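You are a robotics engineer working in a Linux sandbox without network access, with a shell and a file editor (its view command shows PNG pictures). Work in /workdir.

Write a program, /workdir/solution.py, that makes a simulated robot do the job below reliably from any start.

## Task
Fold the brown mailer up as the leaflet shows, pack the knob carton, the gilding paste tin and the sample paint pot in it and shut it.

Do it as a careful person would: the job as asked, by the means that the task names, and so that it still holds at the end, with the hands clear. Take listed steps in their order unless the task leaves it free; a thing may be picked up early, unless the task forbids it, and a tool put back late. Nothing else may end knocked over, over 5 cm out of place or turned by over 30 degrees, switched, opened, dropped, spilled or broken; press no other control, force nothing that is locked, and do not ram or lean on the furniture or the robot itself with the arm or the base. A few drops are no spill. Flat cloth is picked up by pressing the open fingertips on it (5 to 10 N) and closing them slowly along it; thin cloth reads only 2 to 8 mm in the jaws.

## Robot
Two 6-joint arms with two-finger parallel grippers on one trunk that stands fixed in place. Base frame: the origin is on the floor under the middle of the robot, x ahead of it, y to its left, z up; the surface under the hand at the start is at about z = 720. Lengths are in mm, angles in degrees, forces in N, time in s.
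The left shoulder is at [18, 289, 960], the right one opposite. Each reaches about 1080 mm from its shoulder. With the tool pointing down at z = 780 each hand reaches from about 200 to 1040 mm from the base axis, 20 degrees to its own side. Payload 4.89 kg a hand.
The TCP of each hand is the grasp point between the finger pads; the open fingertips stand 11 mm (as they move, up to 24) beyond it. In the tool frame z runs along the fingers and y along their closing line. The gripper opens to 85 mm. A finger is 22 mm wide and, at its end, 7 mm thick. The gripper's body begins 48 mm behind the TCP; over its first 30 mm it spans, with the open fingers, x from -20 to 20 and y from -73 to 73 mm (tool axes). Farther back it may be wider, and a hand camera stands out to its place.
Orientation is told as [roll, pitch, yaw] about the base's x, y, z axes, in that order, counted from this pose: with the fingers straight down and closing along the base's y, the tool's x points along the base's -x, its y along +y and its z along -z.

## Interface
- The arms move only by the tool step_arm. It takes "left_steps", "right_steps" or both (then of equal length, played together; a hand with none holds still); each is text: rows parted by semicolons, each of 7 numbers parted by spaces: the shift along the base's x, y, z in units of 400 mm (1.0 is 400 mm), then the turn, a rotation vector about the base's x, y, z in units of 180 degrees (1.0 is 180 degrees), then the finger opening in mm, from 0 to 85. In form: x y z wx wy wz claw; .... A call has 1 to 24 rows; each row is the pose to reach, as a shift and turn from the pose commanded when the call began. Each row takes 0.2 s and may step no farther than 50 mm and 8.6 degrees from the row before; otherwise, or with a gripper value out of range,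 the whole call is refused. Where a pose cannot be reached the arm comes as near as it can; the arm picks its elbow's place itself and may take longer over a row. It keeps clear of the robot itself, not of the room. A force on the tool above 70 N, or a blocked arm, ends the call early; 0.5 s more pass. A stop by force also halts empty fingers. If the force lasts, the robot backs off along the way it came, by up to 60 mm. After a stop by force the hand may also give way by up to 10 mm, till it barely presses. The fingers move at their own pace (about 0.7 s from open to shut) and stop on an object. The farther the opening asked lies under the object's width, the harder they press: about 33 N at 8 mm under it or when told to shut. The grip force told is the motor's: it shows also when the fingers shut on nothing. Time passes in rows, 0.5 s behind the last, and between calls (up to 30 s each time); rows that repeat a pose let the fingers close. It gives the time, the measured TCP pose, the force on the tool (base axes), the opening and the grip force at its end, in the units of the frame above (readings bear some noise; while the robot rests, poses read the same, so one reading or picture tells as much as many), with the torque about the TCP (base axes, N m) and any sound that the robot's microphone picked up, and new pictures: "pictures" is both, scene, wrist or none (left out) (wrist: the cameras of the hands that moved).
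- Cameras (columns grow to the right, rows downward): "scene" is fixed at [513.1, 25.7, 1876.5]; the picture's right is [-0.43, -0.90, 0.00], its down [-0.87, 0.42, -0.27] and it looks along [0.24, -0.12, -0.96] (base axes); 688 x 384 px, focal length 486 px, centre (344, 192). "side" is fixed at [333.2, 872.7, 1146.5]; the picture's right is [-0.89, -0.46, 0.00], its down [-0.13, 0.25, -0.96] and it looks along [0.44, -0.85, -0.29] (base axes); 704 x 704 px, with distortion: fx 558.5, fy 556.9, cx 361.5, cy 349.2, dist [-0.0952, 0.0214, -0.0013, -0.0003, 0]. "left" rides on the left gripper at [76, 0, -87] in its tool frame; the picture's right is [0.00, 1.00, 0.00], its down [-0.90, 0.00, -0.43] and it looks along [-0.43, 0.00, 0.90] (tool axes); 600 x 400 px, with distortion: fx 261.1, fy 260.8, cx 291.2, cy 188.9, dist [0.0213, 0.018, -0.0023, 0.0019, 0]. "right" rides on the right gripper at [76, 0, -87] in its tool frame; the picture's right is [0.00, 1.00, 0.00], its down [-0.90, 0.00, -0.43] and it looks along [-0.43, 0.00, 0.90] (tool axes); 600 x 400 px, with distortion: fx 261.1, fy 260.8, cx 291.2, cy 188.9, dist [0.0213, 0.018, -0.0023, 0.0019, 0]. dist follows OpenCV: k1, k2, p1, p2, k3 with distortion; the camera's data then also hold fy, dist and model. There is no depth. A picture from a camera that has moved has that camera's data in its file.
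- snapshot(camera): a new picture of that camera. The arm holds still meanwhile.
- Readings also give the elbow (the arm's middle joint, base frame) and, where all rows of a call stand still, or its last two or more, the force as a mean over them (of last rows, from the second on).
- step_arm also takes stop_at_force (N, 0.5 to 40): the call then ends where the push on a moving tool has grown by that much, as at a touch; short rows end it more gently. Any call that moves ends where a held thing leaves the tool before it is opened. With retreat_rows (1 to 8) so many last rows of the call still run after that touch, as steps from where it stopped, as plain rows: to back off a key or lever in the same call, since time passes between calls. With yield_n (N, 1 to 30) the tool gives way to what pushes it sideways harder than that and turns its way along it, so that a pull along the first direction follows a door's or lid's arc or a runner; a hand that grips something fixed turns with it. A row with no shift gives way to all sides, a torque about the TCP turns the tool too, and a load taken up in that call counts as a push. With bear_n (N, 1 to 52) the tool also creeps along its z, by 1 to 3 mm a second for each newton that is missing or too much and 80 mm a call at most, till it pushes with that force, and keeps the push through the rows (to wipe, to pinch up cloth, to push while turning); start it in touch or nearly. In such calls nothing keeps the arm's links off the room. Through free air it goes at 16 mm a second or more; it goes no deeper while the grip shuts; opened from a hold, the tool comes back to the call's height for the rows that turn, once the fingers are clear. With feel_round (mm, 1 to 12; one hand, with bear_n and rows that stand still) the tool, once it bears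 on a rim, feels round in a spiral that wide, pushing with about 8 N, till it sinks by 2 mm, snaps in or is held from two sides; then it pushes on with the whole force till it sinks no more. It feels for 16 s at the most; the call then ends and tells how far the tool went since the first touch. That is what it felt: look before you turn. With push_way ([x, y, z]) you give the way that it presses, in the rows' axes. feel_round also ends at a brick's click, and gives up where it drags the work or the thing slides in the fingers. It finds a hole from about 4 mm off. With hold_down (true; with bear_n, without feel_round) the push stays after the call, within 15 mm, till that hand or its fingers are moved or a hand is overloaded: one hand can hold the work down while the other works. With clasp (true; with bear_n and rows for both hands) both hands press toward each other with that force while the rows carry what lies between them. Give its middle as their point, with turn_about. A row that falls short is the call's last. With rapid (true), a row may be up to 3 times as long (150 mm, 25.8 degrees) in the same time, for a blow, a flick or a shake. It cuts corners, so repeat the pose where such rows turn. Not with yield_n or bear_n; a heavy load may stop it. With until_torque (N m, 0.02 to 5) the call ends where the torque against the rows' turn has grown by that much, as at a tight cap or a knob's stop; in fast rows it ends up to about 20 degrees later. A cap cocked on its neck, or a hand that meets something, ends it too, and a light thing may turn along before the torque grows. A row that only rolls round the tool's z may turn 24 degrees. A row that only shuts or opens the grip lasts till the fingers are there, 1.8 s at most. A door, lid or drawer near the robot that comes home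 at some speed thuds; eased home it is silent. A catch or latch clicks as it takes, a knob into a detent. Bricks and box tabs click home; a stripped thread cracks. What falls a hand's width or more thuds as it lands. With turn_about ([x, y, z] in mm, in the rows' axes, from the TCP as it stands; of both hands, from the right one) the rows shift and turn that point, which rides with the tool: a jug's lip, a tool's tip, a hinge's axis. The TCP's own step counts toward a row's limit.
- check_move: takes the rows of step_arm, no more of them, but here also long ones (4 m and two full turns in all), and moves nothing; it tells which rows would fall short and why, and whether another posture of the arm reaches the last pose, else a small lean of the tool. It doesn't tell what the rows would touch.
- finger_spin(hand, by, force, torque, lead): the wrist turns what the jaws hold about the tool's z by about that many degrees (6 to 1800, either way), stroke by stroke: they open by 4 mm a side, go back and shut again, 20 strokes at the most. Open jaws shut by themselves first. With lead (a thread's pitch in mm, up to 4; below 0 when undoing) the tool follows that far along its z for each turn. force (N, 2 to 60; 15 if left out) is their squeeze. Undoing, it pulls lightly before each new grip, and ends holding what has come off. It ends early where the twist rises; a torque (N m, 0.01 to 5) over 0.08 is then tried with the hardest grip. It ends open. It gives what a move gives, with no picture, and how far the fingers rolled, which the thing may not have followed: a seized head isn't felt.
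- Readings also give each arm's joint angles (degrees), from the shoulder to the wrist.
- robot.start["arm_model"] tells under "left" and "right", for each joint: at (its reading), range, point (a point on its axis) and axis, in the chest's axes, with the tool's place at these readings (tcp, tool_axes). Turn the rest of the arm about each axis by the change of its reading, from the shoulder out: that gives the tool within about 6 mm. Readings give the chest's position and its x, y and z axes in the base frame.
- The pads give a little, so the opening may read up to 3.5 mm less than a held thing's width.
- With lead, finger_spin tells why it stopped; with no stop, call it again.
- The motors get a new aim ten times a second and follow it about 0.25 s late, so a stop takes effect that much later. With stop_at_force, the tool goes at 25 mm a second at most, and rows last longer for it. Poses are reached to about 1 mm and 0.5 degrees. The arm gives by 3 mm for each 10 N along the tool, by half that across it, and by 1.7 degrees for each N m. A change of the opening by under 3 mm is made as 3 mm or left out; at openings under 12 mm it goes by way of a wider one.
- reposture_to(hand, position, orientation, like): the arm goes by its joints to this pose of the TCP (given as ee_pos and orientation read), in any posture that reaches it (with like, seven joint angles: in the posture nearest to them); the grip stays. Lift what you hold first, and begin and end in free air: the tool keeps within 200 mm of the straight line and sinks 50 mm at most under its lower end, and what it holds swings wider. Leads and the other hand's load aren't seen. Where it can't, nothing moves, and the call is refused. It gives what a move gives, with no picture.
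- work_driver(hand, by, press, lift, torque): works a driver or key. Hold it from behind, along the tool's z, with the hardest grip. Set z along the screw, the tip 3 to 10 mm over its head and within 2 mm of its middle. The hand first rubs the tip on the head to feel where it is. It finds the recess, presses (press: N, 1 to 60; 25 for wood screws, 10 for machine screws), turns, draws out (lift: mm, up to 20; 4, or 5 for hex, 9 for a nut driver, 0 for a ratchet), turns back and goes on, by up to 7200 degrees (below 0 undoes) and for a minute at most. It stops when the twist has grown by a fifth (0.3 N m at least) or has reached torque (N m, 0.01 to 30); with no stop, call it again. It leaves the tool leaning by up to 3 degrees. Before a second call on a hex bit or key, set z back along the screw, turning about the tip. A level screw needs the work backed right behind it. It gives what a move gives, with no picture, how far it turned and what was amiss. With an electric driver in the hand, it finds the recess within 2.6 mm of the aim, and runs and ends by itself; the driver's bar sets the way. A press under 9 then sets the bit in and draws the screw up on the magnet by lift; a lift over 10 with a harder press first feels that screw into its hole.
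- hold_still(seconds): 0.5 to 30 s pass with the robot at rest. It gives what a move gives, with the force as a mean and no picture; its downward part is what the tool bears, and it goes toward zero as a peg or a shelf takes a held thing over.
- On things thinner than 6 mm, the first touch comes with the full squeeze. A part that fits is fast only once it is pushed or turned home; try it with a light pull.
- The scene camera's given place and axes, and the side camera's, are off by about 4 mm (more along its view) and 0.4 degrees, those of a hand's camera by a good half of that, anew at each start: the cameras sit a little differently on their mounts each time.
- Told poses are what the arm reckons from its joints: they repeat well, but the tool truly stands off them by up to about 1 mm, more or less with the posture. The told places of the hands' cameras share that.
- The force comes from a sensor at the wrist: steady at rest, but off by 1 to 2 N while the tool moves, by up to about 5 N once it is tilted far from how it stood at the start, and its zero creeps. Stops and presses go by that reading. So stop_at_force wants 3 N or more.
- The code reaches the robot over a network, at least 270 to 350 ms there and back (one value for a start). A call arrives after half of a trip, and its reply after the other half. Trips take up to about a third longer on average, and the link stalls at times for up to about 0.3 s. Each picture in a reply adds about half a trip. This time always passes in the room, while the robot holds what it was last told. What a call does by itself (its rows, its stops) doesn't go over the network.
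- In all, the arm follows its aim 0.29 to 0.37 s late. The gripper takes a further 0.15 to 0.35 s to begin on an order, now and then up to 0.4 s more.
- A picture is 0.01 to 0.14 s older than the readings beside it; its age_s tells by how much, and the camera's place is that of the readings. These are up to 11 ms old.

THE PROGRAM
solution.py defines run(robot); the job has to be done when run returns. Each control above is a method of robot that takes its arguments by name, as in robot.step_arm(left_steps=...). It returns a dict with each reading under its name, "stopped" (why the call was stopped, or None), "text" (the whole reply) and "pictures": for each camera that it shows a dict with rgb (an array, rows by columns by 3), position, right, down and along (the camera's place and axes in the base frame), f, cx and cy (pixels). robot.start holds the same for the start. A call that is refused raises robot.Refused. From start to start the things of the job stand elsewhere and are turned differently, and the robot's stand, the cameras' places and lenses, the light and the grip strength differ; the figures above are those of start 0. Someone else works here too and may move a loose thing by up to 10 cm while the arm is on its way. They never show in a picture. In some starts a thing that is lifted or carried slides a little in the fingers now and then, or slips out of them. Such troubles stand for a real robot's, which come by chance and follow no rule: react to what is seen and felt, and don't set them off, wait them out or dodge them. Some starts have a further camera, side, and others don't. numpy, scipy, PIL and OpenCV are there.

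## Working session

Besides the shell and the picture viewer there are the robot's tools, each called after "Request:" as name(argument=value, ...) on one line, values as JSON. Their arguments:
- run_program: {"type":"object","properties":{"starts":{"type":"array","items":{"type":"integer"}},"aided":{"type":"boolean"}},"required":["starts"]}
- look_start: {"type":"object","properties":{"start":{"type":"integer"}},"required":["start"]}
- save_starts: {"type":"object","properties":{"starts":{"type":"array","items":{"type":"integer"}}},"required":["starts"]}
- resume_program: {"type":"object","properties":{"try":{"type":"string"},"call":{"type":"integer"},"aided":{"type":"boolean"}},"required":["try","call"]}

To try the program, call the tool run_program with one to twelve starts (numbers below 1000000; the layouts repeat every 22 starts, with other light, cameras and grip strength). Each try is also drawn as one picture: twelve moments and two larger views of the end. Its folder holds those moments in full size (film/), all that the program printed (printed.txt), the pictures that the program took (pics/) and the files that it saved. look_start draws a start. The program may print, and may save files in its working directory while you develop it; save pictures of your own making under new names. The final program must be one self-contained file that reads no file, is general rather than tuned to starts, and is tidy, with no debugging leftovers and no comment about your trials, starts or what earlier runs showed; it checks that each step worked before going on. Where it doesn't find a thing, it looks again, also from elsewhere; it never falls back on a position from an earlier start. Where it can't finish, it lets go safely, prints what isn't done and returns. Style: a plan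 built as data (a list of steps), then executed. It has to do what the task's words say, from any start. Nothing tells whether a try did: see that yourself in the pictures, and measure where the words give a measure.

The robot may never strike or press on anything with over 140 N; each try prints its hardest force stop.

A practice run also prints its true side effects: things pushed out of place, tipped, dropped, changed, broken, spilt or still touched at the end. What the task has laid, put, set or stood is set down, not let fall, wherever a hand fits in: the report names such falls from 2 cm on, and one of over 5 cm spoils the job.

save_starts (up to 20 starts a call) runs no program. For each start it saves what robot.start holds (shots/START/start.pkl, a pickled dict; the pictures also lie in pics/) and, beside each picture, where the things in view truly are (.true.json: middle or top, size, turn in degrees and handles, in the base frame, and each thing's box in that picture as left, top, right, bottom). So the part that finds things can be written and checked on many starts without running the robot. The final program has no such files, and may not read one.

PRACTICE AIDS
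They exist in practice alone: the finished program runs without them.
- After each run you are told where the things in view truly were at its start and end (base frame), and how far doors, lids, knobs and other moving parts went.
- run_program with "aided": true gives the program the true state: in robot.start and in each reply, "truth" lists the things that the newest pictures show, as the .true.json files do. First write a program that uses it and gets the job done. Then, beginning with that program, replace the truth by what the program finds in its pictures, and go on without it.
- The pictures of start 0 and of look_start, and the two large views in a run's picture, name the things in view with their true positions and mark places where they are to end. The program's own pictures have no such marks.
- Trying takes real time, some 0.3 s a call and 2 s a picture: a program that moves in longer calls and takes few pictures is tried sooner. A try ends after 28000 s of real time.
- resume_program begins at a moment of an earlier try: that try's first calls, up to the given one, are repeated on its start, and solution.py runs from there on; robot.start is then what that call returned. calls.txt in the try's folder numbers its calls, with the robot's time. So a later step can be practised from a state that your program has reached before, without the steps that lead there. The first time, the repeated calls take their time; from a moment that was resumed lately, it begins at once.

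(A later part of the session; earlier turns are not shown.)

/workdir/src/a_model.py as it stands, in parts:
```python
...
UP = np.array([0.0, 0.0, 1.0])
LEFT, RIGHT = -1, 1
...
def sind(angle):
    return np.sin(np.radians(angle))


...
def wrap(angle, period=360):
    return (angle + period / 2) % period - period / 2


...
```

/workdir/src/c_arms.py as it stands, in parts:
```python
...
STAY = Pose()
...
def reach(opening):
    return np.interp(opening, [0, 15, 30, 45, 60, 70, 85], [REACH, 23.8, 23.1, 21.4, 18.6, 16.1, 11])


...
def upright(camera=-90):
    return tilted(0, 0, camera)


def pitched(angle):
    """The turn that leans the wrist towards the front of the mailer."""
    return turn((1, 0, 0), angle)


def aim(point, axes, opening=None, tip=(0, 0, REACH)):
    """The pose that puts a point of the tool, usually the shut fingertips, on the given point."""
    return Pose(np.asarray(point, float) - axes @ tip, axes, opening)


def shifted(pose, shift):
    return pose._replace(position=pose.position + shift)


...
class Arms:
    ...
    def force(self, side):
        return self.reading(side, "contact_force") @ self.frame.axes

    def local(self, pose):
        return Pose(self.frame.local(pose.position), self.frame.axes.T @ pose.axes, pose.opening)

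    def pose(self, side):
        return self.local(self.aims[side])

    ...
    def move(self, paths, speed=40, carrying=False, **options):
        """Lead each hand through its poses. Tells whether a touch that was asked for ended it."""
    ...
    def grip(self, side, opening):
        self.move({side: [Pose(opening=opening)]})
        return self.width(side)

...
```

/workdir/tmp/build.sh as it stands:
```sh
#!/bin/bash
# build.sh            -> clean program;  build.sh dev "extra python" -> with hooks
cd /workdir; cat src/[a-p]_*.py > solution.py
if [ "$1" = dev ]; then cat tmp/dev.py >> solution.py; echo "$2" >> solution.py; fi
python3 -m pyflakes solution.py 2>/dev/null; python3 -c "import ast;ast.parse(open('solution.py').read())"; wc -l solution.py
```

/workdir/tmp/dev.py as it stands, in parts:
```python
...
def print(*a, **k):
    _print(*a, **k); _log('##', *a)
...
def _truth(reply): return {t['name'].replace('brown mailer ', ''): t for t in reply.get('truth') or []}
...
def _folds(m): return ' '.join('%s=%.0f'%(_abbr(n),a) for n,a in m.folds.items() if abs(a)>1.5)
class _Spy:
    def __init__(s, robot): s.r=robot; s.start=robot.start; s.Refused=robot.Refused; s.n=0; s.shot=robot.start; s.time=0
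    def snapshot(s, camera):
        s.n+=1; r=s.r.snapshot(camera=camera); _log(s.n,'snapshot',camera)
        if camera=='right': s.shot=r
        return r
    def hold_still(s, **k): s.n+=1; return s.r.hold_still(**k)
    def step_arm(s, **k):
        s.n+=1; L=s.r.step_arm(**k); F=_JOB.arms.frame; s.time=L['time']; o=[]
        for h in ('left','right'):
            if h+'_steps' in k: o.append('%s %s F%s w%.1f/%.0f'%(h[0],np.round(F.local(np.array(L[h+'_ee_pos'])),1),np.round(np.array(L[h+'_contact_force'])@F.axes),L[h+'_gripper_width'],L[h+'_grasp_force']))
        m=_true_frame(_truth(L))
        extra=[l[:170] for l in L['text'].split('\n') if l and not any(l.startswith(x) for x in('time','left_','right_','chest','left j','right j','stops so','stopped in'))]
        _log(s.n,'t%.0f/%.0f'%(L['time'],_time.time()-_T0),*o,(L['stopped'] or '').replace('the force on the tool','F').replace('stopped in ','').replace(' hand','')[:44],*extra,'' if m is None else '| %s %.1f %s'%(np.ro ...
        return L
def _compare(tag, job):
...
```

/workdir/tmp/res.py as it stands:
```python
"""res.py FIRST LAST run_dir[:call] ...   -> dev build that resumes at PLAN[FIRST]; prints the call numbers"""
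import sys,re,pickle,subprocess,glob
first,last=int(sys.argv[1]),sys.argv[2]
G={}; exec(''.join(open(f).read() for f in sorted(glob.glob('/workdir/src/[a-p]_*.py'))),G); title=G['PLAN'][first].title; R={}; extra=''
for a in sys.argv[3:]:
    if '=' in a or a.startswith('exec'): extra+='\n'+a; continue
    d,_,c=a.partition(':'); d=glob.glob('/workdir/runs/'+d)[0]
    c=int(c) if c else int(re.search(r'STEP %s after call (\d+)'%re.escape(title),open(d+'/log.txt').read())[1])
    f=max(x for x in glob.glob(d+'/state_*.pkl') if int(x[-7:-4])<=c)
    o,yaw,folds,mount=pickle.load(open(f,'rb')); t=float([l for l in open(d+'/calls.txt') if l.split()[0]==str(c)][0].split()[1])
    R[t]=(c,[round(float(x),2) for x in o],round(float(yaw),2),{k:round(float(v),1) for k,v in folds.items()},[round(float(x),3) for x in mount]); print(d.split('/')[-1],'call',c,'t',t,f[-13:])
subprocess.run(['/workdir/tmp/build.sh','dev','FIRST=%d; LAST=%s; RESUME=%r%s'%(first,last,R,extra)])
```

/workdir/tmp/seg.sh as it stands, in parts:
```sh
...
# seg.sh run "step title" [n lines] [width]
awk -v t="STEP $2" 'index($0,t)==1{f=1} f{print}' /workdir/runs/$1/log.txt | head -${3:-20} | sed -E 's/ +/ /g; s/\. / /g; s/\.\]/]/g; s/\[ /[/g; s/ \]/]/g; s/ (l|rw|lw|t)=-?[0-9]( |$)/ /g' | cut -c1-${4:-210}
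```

```bash
cd /workdir; cat > tmp/seg.py <<'E'
"""seg.py run 'title' n [regex of folds to keep] [skip]"""
import sys,re,glob
run,title,n=sys.argv[1],sys.argv[2],int(sys.argv[3]); keep=sys.argv[4] if len(sys.argv)>4 else '.'; skip=int(sys.argv[5]) if len(sys.argv)>5 else 0
for d in sorted(glob.glob('/workdir/runs/'+run)):
    L=open(d+'/log.txt').read().split('\n'); i=[k for k,l in enumerate(L) if l.startswith('STEP '+title)]
    print('==',d.split('/')[-1])
    if not i: continue
    for l in L[i[0]+2+skip:i[0]+2+skip+n]:
        l=re.sub(r' +',' ',l); l=re.sub(r'\.(?=[ \]])','',l).replace('[ ','[').replace(' ]',']').replace('-0 ','0 ').replace('-0]','0]')
        l=re.sub(r'(t\d+)/\d+',r'\1',l); l=re.sub(r'(left|right) hand out of reach.*?(?=\||$)','OOR ',l); l=re.sub(r'row \d+ \((left|right)\): the held thing left the tool;?','LEFT-TOOL',l)
        l=re.sub(r' ?\b([a-z]+)=-?\d+',lambda m:m[0] if re.match(keep,m[1]) else '',l)
        print(l[:200])
E
python3 tmp/seg.py '058_start11[12567]' 'roll the left' 8 'l[oiw]|fw|bw' 11; python3 tmp/seg.py '058_start11[156]' 'roll the right' 19 'r[oiwfb]|fw|bw'
```

```text
== 058_start111
152 t412 r [95.4 0.9 64] F[1 1 14] w17.6/0 | [-0.8 -1.7] -0.1 low=90 lwt=68 liw=112
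153 t415 l [-88.6 -4.8 44.9] F[-5 -2 7] w15.1/34 | [-0.8 -2] 0.2 low=90 lwt=72 liw=108
154 t417 l [-89.4 -4.2 40.8] F[-1 1 0] w39.9/0 | [-1.1 -2] 0.2 low=90 lwt=71 liw=108
155 t419 l [-90.4 -3.7 93.1] F[0 1 1] w0.0/29 | [-1.1 -2] 0.2 low=90 lwt=71 liw=108
156 t422 l [-88.7 -4 85.4] F[-1 -1 30] w0.0/26 heard: click, click | [-1.1 -2] 0.2 low=90 lwt=94 liw=86
157 t424 l [-90.3 -15.7 120.7] F[0 1 0] w0.0/29 | [-1.1 -2] 0.2 low=90 lwt=93 liw=86
158 t426 r [95.5 -0.2 73.3] F[1 0 -1] w15.5/0 | [-1.1 -2.7] -0.1 low=90 lwt=93 liw=86
159 t428 r [94.9 -12.3 143.2] F[0 0 -1] w15.5/0 | [-1 -2.4] 0.2 low=90 lwt=93 liw=86
== 058_start112
145 t385 r [94.6 0.3 63.5] F[1 1 11] w17.6/0 | [-0.4 0.8] -0.2 low=90 lwt=69 liw=111
146 t388 l [-88.7 -6 45.6] F[1 -1 7] w15.1/28 | [-1.1 0.4] 0.4 low=90 lwt=71 liw=110
147 t390 l [-88.2 -6.7 46.9] F[1 0 1] w40.0/0 OOR | [-1.1 0.4] 0.4 low=88 lwt=59 liw=101
148 t392 l [-90.7 -5.2 94] F[0 0 1] w0.0/20 | [-1.7 0.4] 0.4 low=40 lwt=42 liw=75
149 t395 l [-89.4 -5.3 86.3] F[-1 -6 34] w0.0/20 | [-1.7 0.4] 0.4 low=37 lwt=45 liw=81
150 t397 l [-90.2 -15.4 120.6] F[0 0 0] w0.0/24 LEFT-TOOL | [-1.7 0.3] 0.5 lwt=40 liw=66
151 t399 l [-90.3 -15.4 121.8] F[1 0 0] w0.0/24 | [-1.7 0.3] 0.5 lwt=40 liw=66
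152 t401 r [94.8 0.1 78.6] F[0 0 0] w15.1/0 | [-1.7 0.4] 0.4 low=38 lwt=40 liw=66
== 058_start115
142 t392 r [95 0.6 63.3] F[1 1 12] w17.9/0 | [-0.4 2.1] 0.3 low=90 lwt=69 liw=111
143 t395 l [-88.3 -5.9 47.5] F[-5 -5 9] w14.1/44 heard: click, click | [0 2.1] 0.3 low=90 lwt=80 liw=100
144 t398 l [-89.9 -5.7 43.3] F[-1 0 0] w40.3/0 | [-0.4 2.1] 0.3 low=90 lwt=79 liw=100
145 t400 l [-90.6 -5.4 94.7] F[-1 0 0] w0.0/31 | [-0.4 2.1] 0.3 low=90 lwt=79 liw=100
146 t403 l [-89.3 -5.4 85.3] F[-2 -6 30] w0.0/35 | [-0.4 2.1] 0.3 low=90 lwt=92 liw=88
147 t404 l [-89.6 -15.4 121.5] F[-1 0 0] w0.0/31 | [-0.4 2.1] 0.3 low=90 lwt=91 liw=88
148 t406 r [95.4 -0.5 74.5] F[0 1 0] w16.3/0 | [-0.4 1.5] 0.0 low=90 lwt=91 liw=88
149 t408 r [95 -12.3 143.4] F[1 0 0] w16.3/0 | [-0.6 1] -0.6 low=90 lwt=91 liw=88
== 058_start116
141 t383 l [-89.9 -5.5 44.4] F[-6 -2 9] w15.9/26 heard: click, click | [-1.8 -0.3] 0.4 low=90 lwt=80 liw=100
142 t386 l [-89.8 -6 45.4] F[-2 -1 1] w39.7/0 | [-1.8 -0.3] 0.4 low=90 lwt=79 liw=100
143 t388 l [-90.3 -4.8 92.7] F[-2 0 0] w0.0/24 | [-1.8 -0.6] 0.1 low=90 lwt=79 liw=100
144 t390 l [-88.9 -5.1 85.8] F[-1 -5 31] w0.0/20 | [-1.8 -0.6] 0.1 low=90 lwt=94 liw=86
145 t392 l [-90 -15.3 120.9] F[-1 0 0] w0.0/24 | [-1.8 -0.6] 0.1 low=90 lwt=93 liw=86
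146 t393 r [94.8 -0.4 74.1] F[0 0 0] w15.9/0 LEFT-TOOL | [-1.8 -0.6] 0.1 low=90 lwt=93 liw=86
147 t395 r [94.7 -0.1 75.4] F[0 0 0] w15.9/0 | [-1.8 -0.6] 0.1 low=90 lwt=93 liw=86
148 t397 r [95.1 -12.6 144.1] F[0 0 0] w15.9/0 | [-1.6 -0.1] 0.7 low=90 lwt=93 liw=86
== 058_start117
141 t372 r [94.5 1.1 66.6] F[-1 2 20] w18.4/2 | [-1 -0.1] -0.1 low=90 lwt=60 liw=119
142 t375 l [-88.9 -5.9 45.5] F[-2 -2 8] w15.2/32 | [-0.7 -0.1] -0.1 low=90 lwt=64 liw=116
143 t378 l [-88.7 -6 48.7] F[1 0 1] w40.4/0 OOR | [-1 -0.4] 0.2 low=89 lwt=52 liw=105
144 t380 l [-89.7 -5.5 94] F[1 0 1] w0.0/24 | [-1 -0.4] 0.2 low=42 lwt=36 liw=80
145 t383 l [-88 -5.2 87.9] F[1 -6 34] w0.0/25 | [-1 -0.4] 0.2 low=39 lwt=38 liw=84
146 t385 l [-89.5 -15 120.9] F[1 0 -1] w0.0/24 LEFT-TOOL | [-1 -0.2] 0.0 lwt=34 liw=69
147 t386 l [-89.9 -15.8 122.2] F[0 0 -1] w0.0/24 | [-1 -0.2] 0.0 lwt=34 liw=69
148 t388 r [95.6 0.5 80.4] F[0 0 0] w16.0/0 | [-1 -0.4] 0.2 low=40 lwt=34 liw=69
== 058_start111
164 t441 l [-90.1 -6.3 47.3] F[0 1 1] w35.9/0 | [1 -1.6] 0.5 fw=88 bw=90 riw=23
165 t443 l [-90.3 -6.4 47.1] F[-1 1 0] w9.7/36 | [-0.8 -2.2] 0.0 fw=88 bw=90 riw=23
166 t445 l [-90 -6.3 47] F[-4 -4 26] w9.7/36 | [-0.5 -1.7] 0.2 fw=88 bw=90 riw=23
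167 t449 r [244.8 -0.4 28.9] F[0 0 0] w0.0/29 | [-0.5 -1.7] 0.2 fw=88 bw=90 row=18 riw=23
168 t453 r [117.5 -4.3 66.9] F[2 1 -2] w0.0/29 | [-2.1 -0.2] 0.5 rfe=89 rbe=89 row=86 rwt=-4
169 t459 r [73.2 -6.4 89.5] F[2 1 1] w0.0/29 | [-2.1 -0.2] 0.5 rfe=90 rbe=90 row=90 rwt=76 riw=10
170 t461 r [83.2 -6 90.1] F[2 1 0] w49.6/0 | [-2.1 -0.2] 0.5 rfe=90 rbe=90 row=90 rwt=70 riw=13
171 t468 r [90.7 -6.7 48.3] F[2 -2 9] w9.7/31 | [0.6 -0.9] 0.8 rfe=90 rbe=90 row=90 rwt=72 riw=108
172 t469 r [90.6 -6.7 48.2] F[2 -2 9] w9.7/31 | [0.6 -0.9] 0.8 rfe=90 rbe=90 row=90 rwt=72 riw=108
173 t472 r [88.9 -6.1 46.1] F[3 -1 8] w16.0/32 heard: click, click | [0.6 -0.6] 0.5 rfe=90 rbe=90 row=90 rwt=81 riw=99
174 t475 r [88.7 -6.9 47] F[1 0 0] w39.9/0 OOR | [0.6 -0.9] 0.2 rfe=90 rbe=90 row=90 rwt=81 riw=98
175 t477 r [90.4 -5.4 93.2] F[1 0 -1] w0.0/29 | [0.6 -0.9] 0.2 rfe=90 rbe=90 row=90 rwt=81 riw=98
176 t479 r [89 -4.9 85.5] F[0 -5 27] w0.0/26 | [0.6 -0.9] 0.2 rfe=90 rbe=90 row=90 rwt=94 riw=86
177 t481 r [90 -15.6 122] F[1 0 -1] w0.0/28 | [0.6 -0.9] 0.2 rfe=90 row=90 rwt=93 riw=86
178 t483 l [-90.3 -6.4 33.2] F[0 1 0] w36.3/0 | [0.6 -1.3] 0.5 rfe=90 rbe=90 row=90 rwt=93 riw=86
179 t485 l [-90.1 -25.2 100.8] F[0 1 0] w36.3/0 | [0.6 -1.3] 0.5 rfe=90 row=90 rwt=93 riw=86
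180 t488 l [-259.8 -39.7 169.9] F[0 1 0] w0.0/27 r [260.4 -39.5 169.9] F[1 0 -1] w0.0/30 | [0.6 -1.3] 0.5 rfe=90 row=90 rwt=93 riw=86
181 t491 r [-0.1 -19.8 250.1] F[1 0 -1] w0.0/29 | [0.4 -1.3] 0.5 fw=89 rwt=93
182 snapshot right
== 058_start115
154 t422 l [-90 -5.6 46.6] F[-1 0 0] w35.8/0 | [-0.2 0.8] 0.2 fw=89 bw=90 riw=4
155 t424 l [-90.2 -5.6 46.5] F[0 0 0] w9.6/44 | [0 0.8] 0.2 fw=89 bw=90 riw=4
156 t426 l [-90 -5.4 46.4] F[-4 -2 26] w9.6/45 | [0.3 1.5] 0.1 fw=89 bw=90 riw=4
157 t430 r [244.8 -0.3 28.8] F[0 1 0] w0.0/37 | [0.3 1.5] 0.1 fw=89 bw=90 row=10 rwt=69 riw=4
158 t434 r [121.2 -3.7 70.2] F[12 0 7] w0.0/36 | [0.5 1.4] 0.1 rfe=112 rbe=115 row=31 rwt=122
159 t440 r [72.8 -7.1 88.2] F[1 0 0] w0.0/36 | [0.1 1.4] 0.1 rfe=86 rbe=83 row=18 riw=5
160 t442 r [83.2 -6.1 89.7] F[0 0 1] w49.6/0 | [0.5 1.4] 0.1 rfe=86 rbe=83 row=18 rwt=69 riw=5
161 t448 r [90.3 -6.7 45.3] F[2 3 2] w3.2/40 | [0.5 1.8] 0.1 rfe=90 rbe=90 row=18 rwt=69 riw=5
162 t450 r [90.5 -6.8 45.3] F[1 2 4] w3.2/40 | [0.5 1.4] 0.1 rfe=90 rbe=90 row=18 rwt=69 riw=5
163 t452 r [90.7 -6.4 44.9] F[9 -2 10] w7.0/44 | [0.5 1.4] 0.1 rfe=87 rbe=86 row=18 rwt=69 riw=5
164 t455 r [90.7 -6 46.6] F[0 -1 1] w40.0/0 OOR | [0.5 1.4] 0.1 rfe=86 rbe=83 row=18 rwt=69 riw=5
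165 t458 r [90.7 -5.8 93.2] F[0 0 1] w0.0/36 | [0.5 1.4] 0.1 rfe=86 rbe=83 row=18 rwt=69 riw=5
166 t460 r [89.2 -4.8 72.4] F[0 0 1] w0.0/36 | [0.5 1.4] 0.1 rfe=86 rbe=83 row=18 rwt=69 riw=5
167 t462 r [89 -15.4 121.7] F[0 0 0] w0.0/36 | [0.8 1.5] 0.1 fw=90 rfe=86 rbe=83 riw=5
168 t464 l [-90.4 -6.2 30.1] F[-1 0 0] w35.8/0 | [0.6 1.4] 0.6 fw=90 rfe=86 rbe=83 riw=5
169 t466 l [-89.7 -24.2 98.2] F[-1 0 -1] w35.8/0 | [0.6 0.6] -0.2 rfe=86 rbe=83 riw=5
## setback: the tabs have not clicked in
170 t468 l [-89.7 -42.7 165.5] F[-1 0 -1] w35.8/0 | [0.5 1.2] 0.4 fw=90 rfe=86 rbe=83 row=18 rwt=69 riw=5
171 t470 r [89.2 -28.8 190] F[0 0 0] w0.0/36 | [0.6 0.6] -0.2 rfe=86 riw=5
== 058_start116
153 t410 l [-89.5 -6.6 46.6] F[-1 0 0] w36.0/0 | [0.7 1.3] 0.2 fw=90 bw=91 riw=22
154 t411 l [-89.6 -6.7 46.4] F[-2 0 1] w9.6/30 | [0.2 1.3] 0.2 fw=90 bw=91 riw=22
155 t413 l [-89.3 -6.6 46.2] F[-4 -4 24] w9.6/30 | [0.2 1.3] 0.2 fw=90 bw=91 riw=22
156 t418 r [245.3 -0.3 29.7] F[0 0 0] w0.0/24 | [0.3 1.4] 0.3 fw=90 bw=91 row=10 riw=22
157 t423 r [117.3 -3.8 66.1] F[2 1 0] w0.0/20 | [-2.4 3] 0.1 rfe=89 rbe=89 row=86 rwt=-2 riw=-6
158 t428 r [73.2 -5.8 88.1] F[2 0 2] w0.0/25 | [-2.1 3.3] 0.4 rfe=90 rbe=90 row=90 rwt=78 riw=9
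159 t431 r [82.9 -5.1 89.3] F[1 -1 2] w50.5/0 | [-2.1 3.3] 0.4 rfe=90 rbe=90 row=90 rwt=71 riw=12
160 t438 r [88.8 -5.9 47.6] F[-3 0 9] w15.1/26 | [0.2 3] 0.7 rfe=90 rbe=90 row=89 rwt=75 riw=96
161 t439 r [88.9 -5.9 47.6] F[-3 0 9] w15.1/25 | [0.2 3] 0.7 rfe=90 rbe=90 row=89 rwt=74 riw=97
162 t442 r [89.1 -5.5 45.2] F[1 -1 10] w16.5/27 heard: click, click | [0.2 3] 0.7 rfe=90 rbe=90 row=90 rwt=81 riw=99
163 t445 r [89.3 -5.8 45.5] F[0 0 0] w40.3/0 | [0.6 2.7] 0.4 rfe=90 rbe=90 row=90 rwt=81 riw=98
164 t447 r [90.3 -5 92.6] F[0 0 1] w0.0/20 | [0.6 2.7] 0.4 rfe=90 rbe=90 row=90 rwt=81 riw=98
165 t449 r [89.3 -4.4 84.9] F[1 -4 31] w0.0/20 | [0.2 2.7] 0.4 rfe=90 rbe=90 row=90 rwt=94 riw=86
166 t451 r [90.6 -15.1 121] F[0 0 0] w0.0/20 | [0.2 2.7] 0.4 rfe=90 row=90 rwt=93 riw=86
167 t453 l [-90.3 -7.1 31.6] F[-2 0 0] w36.5/0 | [0.2 2.4] 0.4 fw=89 rfe=90 row=90 rwt=93 riw=86
168 t455 l [-90.3 -25.1 99.4] F[-2 1 0] w36.5/0 | [0.2 2.4] 0.4 rfe=90 row=90 rwt=93 riw=86
169 t458 l [-259.3 -39.7 170.3] F[-2 0 0] w0.0/22 r [259.6 -39.7 169.8] F[0 0 0] w0.0/21 | [0.2 2.4] 0.4 rfe=90 rbe=90 row=90 rwt=93 riw=86
170 t460 r [-0.7 -19.7 249.5] F[0 0 -1] w0.0/21 | [0.1 2.3] 0.3 fw=89 rwt=93
171 snapshot right
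```

```bash
cd /workdir; cat > tmp/x1.py <<'E'
def AFTER(job):
    arms=job.arms; side=LEFT
    p=arms.pose(side)
    for d in (2,4,6,8,10,12,14,16):
        arms.move({side:[shifted(p,-d*UP),STAY,STAY]},4)
        if arms.force(side)[2]>52 or arms.clicks: break
E
python3 tmp/res.py 8 8 058_start117:140 "exec('''$(cat tmp/x1.py)''')"
```

```text
1359 solution.py
058_start117 call 140 t 370.9 state_129.pkl
```

Request:
resume_program(try="058_start117", call=140, aided=true)

```text
start 117: the program ran to its end; ended at 383 s after 8 calls; force stops 0; side effects: order box right back ear is still touched; order box left side is still touched; order box left inner is still touched; order box right front ear is still touched; picture: runs/059_start117/film.png
truly, at the start (base frame, mm): brown mailer middle [750.0, -121.0, 721.0], turned -68.0 degrees; knob carton middle [755.0, -556.0, 743.0], turned 19.0 degrees; brown mailer inside top [754.0, -120.0, 723.0], turned -68.0 degrees; gilding paste tin middle [728.0, -476.0, 739.0], turned 19.0 degrees; sample paint pot middle [700.0, -396.0, 745.0], turned 19.0 degrees; brown mailer left front ear middle [629.0, -46.0, 721.0], turned to -0.0 degrees (shut 90.0, open 0.0); brown mailer left wall top middle [692.0, 22.0, 721.0], turned to 0.0 degrees (shut 90.0, open 0.0); brown mailer left outer wall middle [704.0, -8.0, 721.0], turned to -0.0 degrees (shut 90.0, open 0.0); brown mailer left inner wall middle [680.0, 52.0, 721.0], turned to 0.0 degrees (shut 90.0, open 0.0); brown mailer front wall middle [671.0, -153.0, 721.0], turned to 0.0 degrees (shut 90.0, open 0.0); brown mailer left back ear middle [785.0, 17.0, 721.0], turned to 0.0 degrees (shut 90.0, open 0.0); brown mailer right front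 ear middle [715.0, -259.0, 721.0], turned to -0.0 degrees (shut 90.0, open 0.0); brown mailer back wall middle [829.0, -89.0, 721.0], turned to -0.0 degrees (shut 90.0, open 0.0); order board middle [728.0, -476.0, 724.0], turned 19.0 degrees; brown mailer right outer wall middle [796.0, -235.0, 721.0], turned to -0.0 degrees (shut 90.0, open 0.0); brown mailer left lid wing middle [869.0, 38.0, 721.0], turned to 0.0 degrees (shut 90.0, open 0.0)
truly, at the end (base frame, mm): brown mailer middle [553.0, -2.0, 721.0], turned -89.0 degrees; knob carton middle [755.0, -556.0, 743.0], turned 19.0 degrees; brown mailer inside top [557.0, -2.0, 723.0], turned -89.0 degrees; gilding paste tin middle [728.0, -476.0, 739.0], turned 19.0 degrees; sample paint pot middle [700.0, -396.0, 745.0], turned 19.0 degrees; brown mailer left inner wall middle [552.0, 85.0, 754.0], turned to 118.0 degrees (shut 90.0, open 0.0); brown mailer left outer wall middle [552.0, 91.0, 751.0], turned to 90.4 degrees (shut 90.0, open 0.0); brown mailer left wall top middle [552.0, 88.0, 781.0], turned to 61.6 degrees (shut 90.0, open 0.0); brown mailer left front ear middle [516.0, 88.0, 753.0], turned to 89.9 degrees (shut 90.0, open 0.0); brown mailer left back ear middle [586.0, 89.0, 751.0], turned to 89.9 degrees (shut 90.0, open 0.0); brown mailer right front ear middle [519.0, -93.0, 753.0], turned to 87.1 degrees (shut 90.0, open 0.0); brown mailer right back ear middle [589.0, -94.0, 751.0], turned to 82.3 degrees (shut 90.0, open 0.0); brown mailer right outer wall middle [555.0, -123.0, 729.0], turned to 14.7 degrees (shut 90.0, open 0.0); brown mailer right wall top middle [556.0, -154.0, 737.0], turned to 0.9 degrees (shut 90.0, open 0.0); brown mailer right lid wing middle [623.0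, -104.0, 835.0], turned to -0.4 degrees (shut 90.0, open 0.0); brown mailer right inner wall middle [556.0, -180.0, 755.0], turned to 21.8 degrees (shut 90.0, open 0.0)
truly, parts that move: brown mailer left front ear turns from 90 (shut) to 0 (open) degrees: -0 at the start, -0 to 165.2 on the way, 89.9 at the end; brown mailer left wall top turns from 90 (shut) to 0 (open) degrees: 0 at the start, -0.8 to 61.6 on the way, 61.6 at the end; brown mailer left outer wall turns from 90 (shut) to 0 (open) degrees: -0 at the start, -0.1 to 100 on the way, 90.4 at the end; brown mailer left inner wall turns from 90 (shut) to 0 (open) degrees: 0 at the start, 0 to 119.2 on the way, 118 at the end; brown mailer front wall turns from 90 (shut) to 0 (open) degrees: 0 at the start, 0 to 132.6 on the way, 92.5 at the end; brown mailer left back ear turns from 90 (shut) to 0 (open) degrees: 0 at the start, -1.4 to 163.6 on the way, 89.9 at the end; brown mailer right front ear turns from 90 (shut) to 0 (open) degrees: -0 at the start, -0 to 164.2 on the way, 87.1 at the end; brown mailer back wall turns from 90 (shut) to 0 (open) degrees: -0 at the start, -0 to 92.3 on the way, 92.3 at the end
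The mailer is folded, packed and shut.
sim 383 real 460 calls 148
```

```bash
cd /workdir; cat > tmp/lg.py <<'E'
"""lg.py run [regex of folds to keep] [skip] [n]"""
import sys,re,glob
run=sys.argv[1]; keep=sys.argv[2] if len(sys.argv)>2 else '.'; skip=int(sys.argv[3]) if len(sys.argv)>3 else 0; n=int(sys.argv[4]) if len(sys.argv)>4 else 60
for d in sorted(glob.glob('/workdir/runs/'+run)):
    L=open(d+'/log.txt').read().split('\n')
    print('==',d.split('/')[-1])
    for l in L[skip:][:n]:
        l=re.sub(r' +',' ',l); l=re.sub(r'\.(?=[ \]])','',l).replace('[ ','[').replace(' ]',']').replace('-0 ','0 ').replace('-0]','0]')
        l=re.sub(r'(t\d+)/\d+',r'\1',l); l=re.sub(r'(left|right) hand out of reach.*?(?=\||$)','OOR ',l); l=re.sub(r'row \d+ \((left|right)\): the held thing left the tool;?','LEFT-TOOL',l)
        l=re.sub(r' ?\b([a-z]+)=-?\d+',lambda m:m[0] if re.match(keep,m[1]) else '',l)
        if l: print(l[:200])
E
python3 tmp/lg.py '059*' 'l[oiwfb]|fw|bw'; ls runs/059*/film
```

```text
== 059_start117
## The mailer is folded, packed and shut.
141 t372 l [-90.6 -6.5 46] F[-4 -2 8] w9.2/34 | [-1 -0.1] -0.1 lfe=90 lbe=90 low=90 lwt=60 liw=119
142 t374 l [-90.6 -6.5 46] F[-5 -3 12] w9.2/34 | [-1 -0.1] -0.1 lfe=90 lbe=90 low=90 lwt=60 liw=119
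143 t376 l [-90.6 -6.6 45.9] F[-5 -4 18] w9.2/34 | [-0.7 -0.1] -0.1 lfe=90 lbe=90 low=90 lwt=60 liw=119
144 t377 l [-90.6 -6.6 45.8] F[-6 -5 22] w9.2/33 | [-0.7 -0.1] -0.1 lfe=90 lbe=90 low=90 lwt=61 liw=119
145 t378 l [-90.5 -6.6 45.8] F[-6 -6 24] w9.2/34 | [-0.7 -0.1] -0.1 lfe=90 lbe=90 low=90 lwt=61 liw=119
146 t380 l [-90.5 -6.5 45.7] F[-7 -7 29] w9.2/34 | [-0.7 -0.1] -0.1 lfe=90 lbe=90 low=90 lwt=61 liw=119
147 t382 l [-90.5 -6.5 45.7] F[-8 -8 34] w9.2/34 | [-0.7 -0.1] -0.1 lfe=90 lbe=90 low=90 lwt=61 liw=118
148 t383 l [-90.5 -6.2 45] F[-9 -8 37] w9.2/34 | [-0.7 -0.1] -0.1 lfe=90 lbe=90 low=90 lwt=62 liw=118
00_0s.png
01_22s.png
02_47s.png
03_70s.png
04_97s.png
05_119s.png
06_153s.png
07_181s.png
08_230s.png
09_272s.png
10_340s.png
11_383s.png
```

```bash
cd /workdir; python3 tmp/seg.py '058_start1[01][1456]' 'raise the right' 9 'r[oiw]' 5;  python3 tmp/seg.py '058_start11[24]' 'raise the left' 10 'l[oiw]' 5; cat tmp/uf.py | head -70
```

```text
== 058_start101
104 t257 r [226 -0.8 24.2] F[18 -1 1] w0.0/20 | [0.1 -0.3] 0.1
105 t262 r [201 -0.9 71.9] F[10 -4 11] w0.0/21 | [0.1 -0.3] 0.1 rwt=5 riw=52
106 t265 r [210.1 -0.2 85] F[0 0 0] w0.0/24 | [0.1 -0.3] 0.1 riw=23
107 t266 r [245 -0.1 28.7] F[1 0 0] w0.0/23 | [0.1 -0.3] 0.1 riw=23
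108 t270 r [139.8 0.7 64.5] F[2 0 -2] w0.0/21 row 14 (right): F passed its limit at 70 N ( | [-3.1 -0.3] 0.1 row=65 riw=24
## setback: a hand was stopped: stopped in row 14 (right hand): the force on the tool passed its limit at 70 N (the readings are from after the stop); the commanded pose is now the measured one
109 t272 l [-29.6 4.4 114.6] F[0 0 0] w0.0/25 | [-38.2 1.5] -1.3 row=36 riw=24
110 t274 r [186.3 1.2 117.9] F[1 1 -1] w0.0/24 | [-38.2 1.5] -1.3 row=31 riw=24
111 t279 l [-260.1 -40 170.2] F[-1 -1 1] w0.0/25 r [259.9 -39.7 169.6] F[0 1 0] w0.0/24 | [-38.2 1.5] -1.1 row=31 riw=24
== 058_start111
114 t290 r [225.8 0.4 24.3] F[17 -2 0] w0.0/26 | [0.4 -1.7] 0.1
115 t296 r [200.8 0.3 71.8] F[9 -4 10] w0.0/26 | [0.4 -1.7] 0.1 rwt=6 riw=52
116 t297 r [209.6 0.5 85.2] F[1 0 -1] w0.0/29 | [0.4 -1.7] 0.1 riw=22
117 t299 r [244.3 0 29.3] F[1 0 0] w0.0/29 | [0.4 -1.7] 0.1 riw=22
118 t304 r [108.2 0.1 67.4] F[4 1 -1] w0.0/26 | [0.4 -1.7] 0.1 row=99 riw=23
119 t308 r [248.2 0.6 148.6] F[0 0 -1] w0.0/29 | [0.4 -1.7] 0.1 row=49 riw=23
120 t310 l [-30.8 -0.5 127.7] F[0 0 0] w0.0/28 | [0.4 -1.6] 0.2 riw=23
121 t315 l [-258.9 -40.2 170.1] F[0 0 0] w0.0/28 r [260.2 -39.5 170.3] F[0 0 0] w0.0/28 | [0.4 -1.6] 0.1 row=49 riw=23
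122 t317 r [-0.4 -19.7 249.8] F[1 0 0] w0.0/29 | [0.5 -1.6] 0.2 riw=23
== 058_start114
102 t251 r [224.9 0.1 23.5] F[13 -1 0] w0.0/19 | [-0.4 0.4] -0.1
103 t252 r [224.8 0.1 23.6] F[17 -1 0] w0.0/19 | [-0.4 0.4] -0.1
104 t258 r [200 0.4 70.9] F[9 -3 9] w0.0/20 | [-0.4 0.4] -0.1 rwt=6 riw=51
105 t260 r [208.6 0.1 85.3] F[0 -1 0] w0.0/24 | [-0.4 0.4] -0.1 riw=22
106 t261 r [245.3 0.4 28.6] F[0 0 0] w0.0/24 | [-0.4 0.4] -0.1 riw=22
107 t266 r [108.5 0.4 66.7] F[3 -2 3] w0.0/18 | [-0.6 0.4] 0.0 row=98 riw=23
108 t270 r [248.2 0.7 146.8] F[0 -1 1] w0.0/23 | [-0.6 0.4] 0.0 row=48 riw=23
109 t272 l [-31.3 0 128] F[0 0 0] w0.0/23 | [-0.5 0.2] 0.1 riw=23
110 t277 l [-260 -39.9 170.2] F[0 0 0] w0.0/24 r [260.1 -39.3 169.6] F[0 0 0] w0.0/23 | [-0.6 0.2] -0.0 row=48 riw=23
== 058_start115
102 t266 r [224.9 0.1 23.8] F[15 -3 0] w0.0/35 | [-0.7 -0.3] -0.2
103 t268 r [224.9 0.2 23.8] F[15 -2 0] w0.0/34 | [-0.7 -0.1] 0.0
104 t269 r [224.8 0.2 23.9] F[19 -1 0] w0.0/35 | [-0.7 -0.1] 0.0
105 t275 r [199.6 0.2 71.5] F[9 -3 11] w0.0/35 | [-0.7 -0.1] 0.0 rwt=6 riw=52
106 t276 r [207.7 0.6 85.7] F[0 0 0] w0.0/33 | [-0.7 -0.1] 0.0 riw=23
107 t278 r [244.9 0.5 28.3] F[0 0 0] w0.0/33 | [-0.7 -0.1] 0.0 riw=23
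108 t283 r [112.6 0.7 82.1] F[16 -10 39] w0.0/34 | [-0.5 -0.1] 0.1 row=69 rwt=112 riw=-13
109 t286 r [248.5 0.3 147.9] F[0 0 -1] w0.0/33 | [-0.5 -0.1] 0.1 row=23 riw=5
110 t288 l [-30.4 -0.9 127.2] F[-1 0 -1] w0.0/36 | [-0.4 -0.1] 0.1 rwt=70 riw=5
== 058_start116
102 t260 r [226 0 23.7] F[15 -1 -1] w0.0/20 | [0.8 -0.4] -0.0
103 t265 r [201.5 0.1 71] F[8 -4 8] w0.0/20 | [0.8 -0.4] -0.0 rwt=7 riw=49
104 t267 r [210 0.3 85.3] F[0 0 -1] w0.0/24 | [0.8 -0.4] -0.0 riw=21
105 t269 r [245.1 0.6 29] F[0 0 -1] w0.0/24 | [0.8 -0.4] -0.0 riw=21
106 t272 r [147 1.1 60.6] F[1 1 -2] w0.0/24 row 14 (right): F passed its limit at 70 N ( | [0.8 0] 0.2 row=61 riw=22
## setback: a hand was stopped: stopped in row 14 (right hand): the force on the tool passed its limit at 70 N (the readings are from after the stop); the commanded pose is now the measured one
107 t274 l [-30.3 4.9 114.7] F[-1 0 0] w0.0/24 | [-34.7 0.4] -1.5 row=32 riw=22
108 t276 r [194.6 0.9 112.3] F[0 0 -1] w0.0/24 | [-34.2 1.1] -0.8 row=28 riw=22
109 t281 l [-259.7 -40.1 170.1] F[-1 -1 0] w0.0/24 r [259.5 -39.8 170.2] F[0 1 -1] w0.0/24 | [-34.3 1.4] -1.0 row=28 riw=22
== 058_start112
122 t310 l [-224.9 -0.1 24.5] F[-14 -1 1] w0.0/20 | [0 0.5] 0.4
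123 t311 l [-224.8 0 24.5] F[-18 -3 0] w0.0/20 | [0 0.5] 0.4
124 t316 l [-199.4 0.3 71.6] F[-7 -2 7] w0.0/20 | [0 0.5] 0.4 lwt=8 liw=51
125 t318 l [-208.5 -0.2 86.2] F[0 -1 -1] w0.0/24 | [0 0.5] 0.4 liw=22
126 t320 l [-244.7 0.3 28.4] F[0 0 0] w0.0/24 | [0 0.5] 0.4 liw=22
127 t324 l [-108.4 -0.4 66.7] F[-4 1 0] w0.0/20 | [0 0.5] 0.4 low=98 liw=23
128 t328 l [-248.5 0.5 147.4] F[0 -1 0] w0.0/24 | [0 0.5] 0.4 low=48 liw=23
129 t330 r [30.8 -1.3 126.7] F[0 0 0] w0.0/23 | [-0.1 0.3] 0.1 liw=23
130 t336 l [-260.1 -40.3 170.4] F[0 0 0] w0.0/24 r [260.3 -40.1 169.8] F[0 0 0] w0.0/23 | [0 0.1] 0.1 low=48 liw=23
131 t338 r [0 -19.4 250] F[0 0 0] w0.0/23 | [0.2 0.3] 0.2 low=48 liw=23
== 058_start114
119 t298 l [-226 -0.2 24.3] F[-18 -2 0] w0.0/18 | [-0.4 0.3] -0.1
120 t304 l [-198.6 0.4 69.1] F[-2 0 1] w0.0/20 | [-0.4 0.3] -0.1 lwt=14 liw=46
121 t305 l [-209.3 -0.4 86] F[0 0 0] w0.0/24 | [-0.4 0.3] -0.1 liw=20
122 t307 l [-243.9 -0.1 28.9] F[0 0 0] w0.0/23 | [-0.4 0.3] -0.1 liw=20
123 t311 l [-153.8 0.9 55.8] F[0 1 -2] w0.0/22 row 13 (right): F passed its limit at 70 N ( | [-0.1 0.9] -0.4 low=52 liw=21
## setback: a hand was stopped: stopped in row 13 (right hand): the force on the tool passed its limit at 70 N (the readings are from after the stop); the commanded pose is now the measured one
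124 t313 l [-202.3 1.2 107.2] F[1 1 0] w0.0/24 | [0.3 0.9] -0.4 low=28 liw=20
125 t315 r [28.8 4.2 114.6] F[0 0 0] w0.0/24 | [0.3 0.9] -0.4 low=28 liw=20
126 t320 l [-259.6 -40.1 169.7] F[0 0 0] w0.0/23 r [259.8 -39.9 169.9] F[0 0 0] w0.0/23 | [0.3 0.8] -0.4 low=28 liw=20
127 t322 r [-0.5 -20.5 249.6] F[0 0 0] w0.0/23 | [0.3 0.7] -0.6 low=28 liw=20
import numpy as np
def d(a): return np.array([np.cos(np.radians(a)),np.sin(np.radians(a))])
def sim(path,row,liw):
    P=np.array(path,float); T=np.concatenate([np.linspace(a,b,15) for a,b in zip(P,P[1:])]); worst=0; out=[]; rest=row
    for k,(u,z,lean) in enumerate(T):
        e=np.array([u,z]); f=d(90-lean); n=d(-lean)   # n: into the finger
        def pen(r):
            h=np.array([93.3,1.5]); a=h+64.7*d(r)
            pts=np.vstack([h+np.outer(np.linspace(0,64.7,66),d(r))+1.5*d(r-90),a+np.outer(np.linspace(0,55.5,57),d(r+liw))+1.5*d(r+liw-90)])
            s=(pts-e)@f; t=(pts-e)@n; m=(s>0)&(t>0)&(t<60)
            return (s[m].max() if m.any() else None),np.linalg.norm(pts[m][0]-h) if m.any() else 0
        r=rest; last=(None,0)
        while r<110:
            p=pen(r)
            if p[0] is None: break
            last=p; r+=0.5
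        if last[0] is not None:
            worst=max(worst,last[0])
            if k%15==14: out.append('%.0f°@r%.0f'%(r,last[1]))
    return worst,out
old=[(227,10,18),(206,11,20),(200,18,26),(185,28,34),(160,36,42),(135,44,45),(112,51,40),(96,52,30)]
new=[(227,10,18),(206,11,20),(200,22,30),(192,36,42),(170,48,48),(142,52,48),(112,52,40),(96,52,30)]
new2=[(227,10,18),(206,11,20),(200,22,32),(190,34,45),(165,43,50),(138,48,50),(112,52,40),(96,52,30)]
for name,p in (('old',old),('new',new),('new2',new2)):
    print(name)
    for row,liw in ((0,15),(0,22),(5,22),(14,23),(25,15),(30,22),(48,22),(5,35),(10,8)):
        w,o=sim(p,row,liw); print('  ',row,liw,'worst %.0f'%w,*o)
```

```bash
cd /workdir; python3 - <<'E'
p='tmp/dev.py'; s=open(p).read()
if '_ears' not in s:
    s=s.replace("class _Spy:","""def _ears(T,m):
    o=''
    for n,t in T.items():
        if n.endswith(' ear') and t['now']>70:
            u,v,z=m.local(np.array(t['centre'])); o+=' %s%s:%.0f'%(n[0].upper(),n.split()[1][0].upper(),90-1.0*(np.degrees(np.arctan2(z-1.5,56.5-abs(v)))-47.2))
    return o
class _Spy:""")
    s=s.replace("wrap(m.yaw-F.yaw),_folds(m)))\n        return L","wrap(m.yaw-F.yaw),_folds(m)+_ears(_truth(L),m)))\n        return L")
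    open(p,'w').write(s)
E
cat > tmp/x1.py <<'E'
def AFTER(job):
    arms=job.arms; side=LEFT
    def cage(pitch,v,z,opening=None): return aim((side*90,v,z+11*sind(pitch)),pitched(pitch)@upright(),opening)
    arms.grip(side,13)
    arms.move({side:[cage(26,18,22),cage(38,30,20),STAY]},8)
    for z in (16,13,10,7,4,1,-2):
        arms.move({side:[cage(38,30,z),STAY,STAY]},4)
        if arms.force(side)[2]>36: break
    arms.robot.snapshot(camera='side' if 'side' in arms.robot.start['pictures'] else 'scene')
E
python3 tmp/res.py 8 8 058_start117:140 "exec('''$(cat tmp/x1.py)''')"
```

```text
1368 solution.py
058_start117 call 140 t 370.9 state_129.pkl
```

Request:
resume_program(try="058_start117", call=140, aided=true)

```text
start 117: the program ran to its end; ended at 387 s after 11 calls; force stops 0; side effects: order box right back ear is still touched; order box left inner is still touched; order box right front ear is still touched; order box left side is still touched; picture: runs/060_start117/film.png
truly, at the start (base frame, mm): brown mailer middle [750.0, -121.0, 721.0], turned -68.0 degrees; knob carton middle [755.0, -556.0, 743.0], turned 19.0 degrees; brown mailer inside top [754.0, -120.0, 723.0], turned -68.0 degrees; gilding paste tin middle [728.0, -476.0, 739.0], turned 19.0 degrees; sample paint pot middle [700.0, -396.0, 745.0], turned 19.0 degrees; brown mailer left front ear middle [629.0, -46.0, 721.0], turned to -0.0 degrees (shut 90.0, open 0.0); brown mailer left wall top middle [692.0, 22.0, 721.0], turned to 0.0 degrees (shut 90.0, open 0.0); brown mailer left outer wall middle [704.0, -8.0, 721.0], turned to -0.0 degrees (shut 90.0, open 0.0); brown mailer left inner wall middle [680.0, 52.0, 721.0], turned to 0.0 degrees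 (shut 90.0, open 0.0); brown mailer front wall middle [671.0, -153.0, 721.0], turned to 0.0 degrees (shut 90.0, open 0.0); brown mailer left back ear middle [785.0, 17.0, 721.0], turned to 0.0 degrees (shut 90.0, open 0.0); brown mailer right front ear middle [715.0, -259.0, 721.0], turned to -0.0 degrees (shut 90.0, open 0.0); brown mailer back wall middle [829.0, -89.0, 721.0], turned to -0.0 degrees (shut 90.0, open 0.0); order board middle [728.0, -476.0, 724.0], turned 19.0 degrees; brown mailer right outer wall middle [796.0, -235.0, 721.0], turned to -0.0 degrees (shut 90.0, open 0.0); brown mailer left lid wing middle [869.0, 38.0, 721.0], turned to 0.0 degrees (shut 90.0, open 0.0)
truly, at the end (base frame, mm): brown mailer middle [564.0, -2.0, 721.0], turned -95.0 degrees; knob carton middle [755.0, -556.0, 743.0], turned 19.0 degrees; brown mailer inside top [568.0, -2.0, 723.0], turned -95.0 degrees; gilding paste tin middle [728.0, -476.0, 739.0], turned 19.0 degrees; sample paint pot middle [700.0, -396.0, 745.0], turned 19.0 degrees; brown mailer left inner wall middle [572.0, 84.0, 754.0], turned to 119.1 degrees (shut 90.0, open 0.0); brown mailer left outer wall middle [572.0, 91.0, 751.0], turned to 90.4 degrees (shut 90.0, open 0.0); brown mailer left wall top middle [572.0, 88.0, 781.0], turned to 59.8 degrees (shut 90.0, open 0.0); brown mailer left front ear middle [536.0, 91.0, 753.0], turned to 90.0 degrees (shut 90.0, open 0.0); brown mailer left back ear middle [606.0, 85.0, 751.0], turned to 90.0 degrees (shut 90.0, open 0.0); brown mailer right front ear middle [520.0, -90.0, 753.0], turned to 85.2 degrees (shut 90.0, open 0.0); brown mailer right back ear middle [590.0, -97.0, 751.0], turned to 83.2 degrees (shut 90.0, open 0.0); brown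 mailer right outer wall middle [553.0, -123.0, 729.0], turned to 14.9 degrees (shut 90.0, open 0.0); brown mailer right wall top middle [551.0, -154.0, 737.0], turned to 0.9 degrees (shut 90.0, open 0.0); brown mailer right lid wing middle [622.0, -111.0, 835.0], turned to -0.4 degrees (shut 90.0, open 0.0); brown mailer right inner wall middle [548.0, -180.0, 756.0], turned to 21.8 degrees (shut 90.0, open 0.0)
truly, parts that move: brown mailer left front ear turns from 90 (shut) to 0 (open) degrees: -0 at the start, -0 to 90 on the way, 90 at the end; brown mailer left wall top turns from 90 (shut) to 0 (open) degrees: 0 at the start, 0 to 60.3 on the way, 59.8 at the end; brown mailer left outer wall turns from 90 (shut) to 0 (open) degrees: -0 at the start, -0 to 90.4 on the way, 90.4 at the end; brown mailer left inner wall turns from 90 (shut) to 0 (open) degrees: 0 at the start, 0 to 120.5 on the way, 119.1 at the end; brown mailer front wall turns from 90 (shut) to 0 (open) degrees: 0 at the start, 0 to 0 on the way, 0 at the end; brown mailer left back ear turns from 90 (shut) to 0 (open) degrees: 0 at the start, 0 to 90 on the way, 90 at the end; brown mailer right front ear turns from 90 (shut) to 0 (open) degrees: -0 at the start, -0 to 87 on the way, 85.2 at the end; brown mailer back wall turns from 90 (shut) to 0 (open) degrees: -0 at the start, -0 to -0 on the way, -0 at the end
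The mailer is folded, packed and shut.
sim 387 real 24 calls 151
```

```bash
cd /workdir; python3 tmp/lg.py '060*' 'l[oiwfb]|fw|bw'; ls runs/060*/pics
```

```text
== 060_start117
## The mailer is folded, packed and shut.
141 t373 l [-90.4 -6.9 46] F[3 0 0] w13.2/1 | [-1.4 -0.1] -0.1 lfe=90 lbe=90 low=90 lwt=56 liw=119 LF:80 LB:84 RF:80 RB:84
142 t375 l [-88.7 15.3 45.3] F[3 -3 2] w14.4/2 | [-0.2 10.9] -6.2 lfe=90 lbe=90 low=90 lwt=56 liw=120 LF:81 LB:85 RF:80 RB:84
143 t376 l [-88.9 16 41.9] F[1 -1 4] w13.6/3 | [-0.2 10.9] -6.2 lfe=90 lbe=90 low=90 lwt=57 liw=120 LF:81 LB:85 RF:80 RB:84
144 t378 l [-89.4 15.8 39.2] F[2 -1 1] w13.6/2 LEFT-TOOL | [-0.2 10.9] -6.2 lfe=90 lbe=90 low=90 lwt=58 liw=120 LF:79 LB:85 RF:80 RB:84
145 t379 l [-89.6 15.7 39.2] F[3 -2 2] w13.6/2 | [-0.2 10.6] -5.9 lfe=90 lbe=90 low=90 lwt=58 liw=120 LF:80 LB:84 RF:80 RB:84
146 t381 l [-89.8 15.9 37.9] F[1 -1 8] w13.6/2 | [-0.2 10.6] -5.9 lfe=90 lbe=90 low=90 lwt=59 liw=119 LF:80 LB:84 RF:80 RB:84
147 t382 l [-89.9 15.8 37.8] F[1 -1 13] w13.6/2 | [-0.2 10.6] -5.9 lfe=90 lbe=90 low=90 lwt=60 liw=119 LF:80 LB:84 RF:80 RB:84
148 t384 l [-89.9 15.8 37.6] F[1 -1 20] w13.6/2 | [-0.2 10.6] -5.9 lfe=90 lbe=90 low=90 lwt=60 liw=119 LF:80 LB:84 RF:80 RB:84
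149 t385 l [-89.9 15.7 37.5] F[0 -1 27] w13.6/2 | [-0.2 10.6] -5.9 lfe=90 lbe=90 low=90 lwt=60 liw=119 LF:80 LB:84 RF:80 RB:84
150 t387 l [-89.8 15.4 37] F[-1 0 35] w13.6/1 | [-0.2 10.6] -5.9 lfe=90 lbe=90 low=90 lwt=60 liw=119 LF:80 LB:84 RF:80 RB:84
151 snapshot scene
189_scene.json
189_scene.png
```

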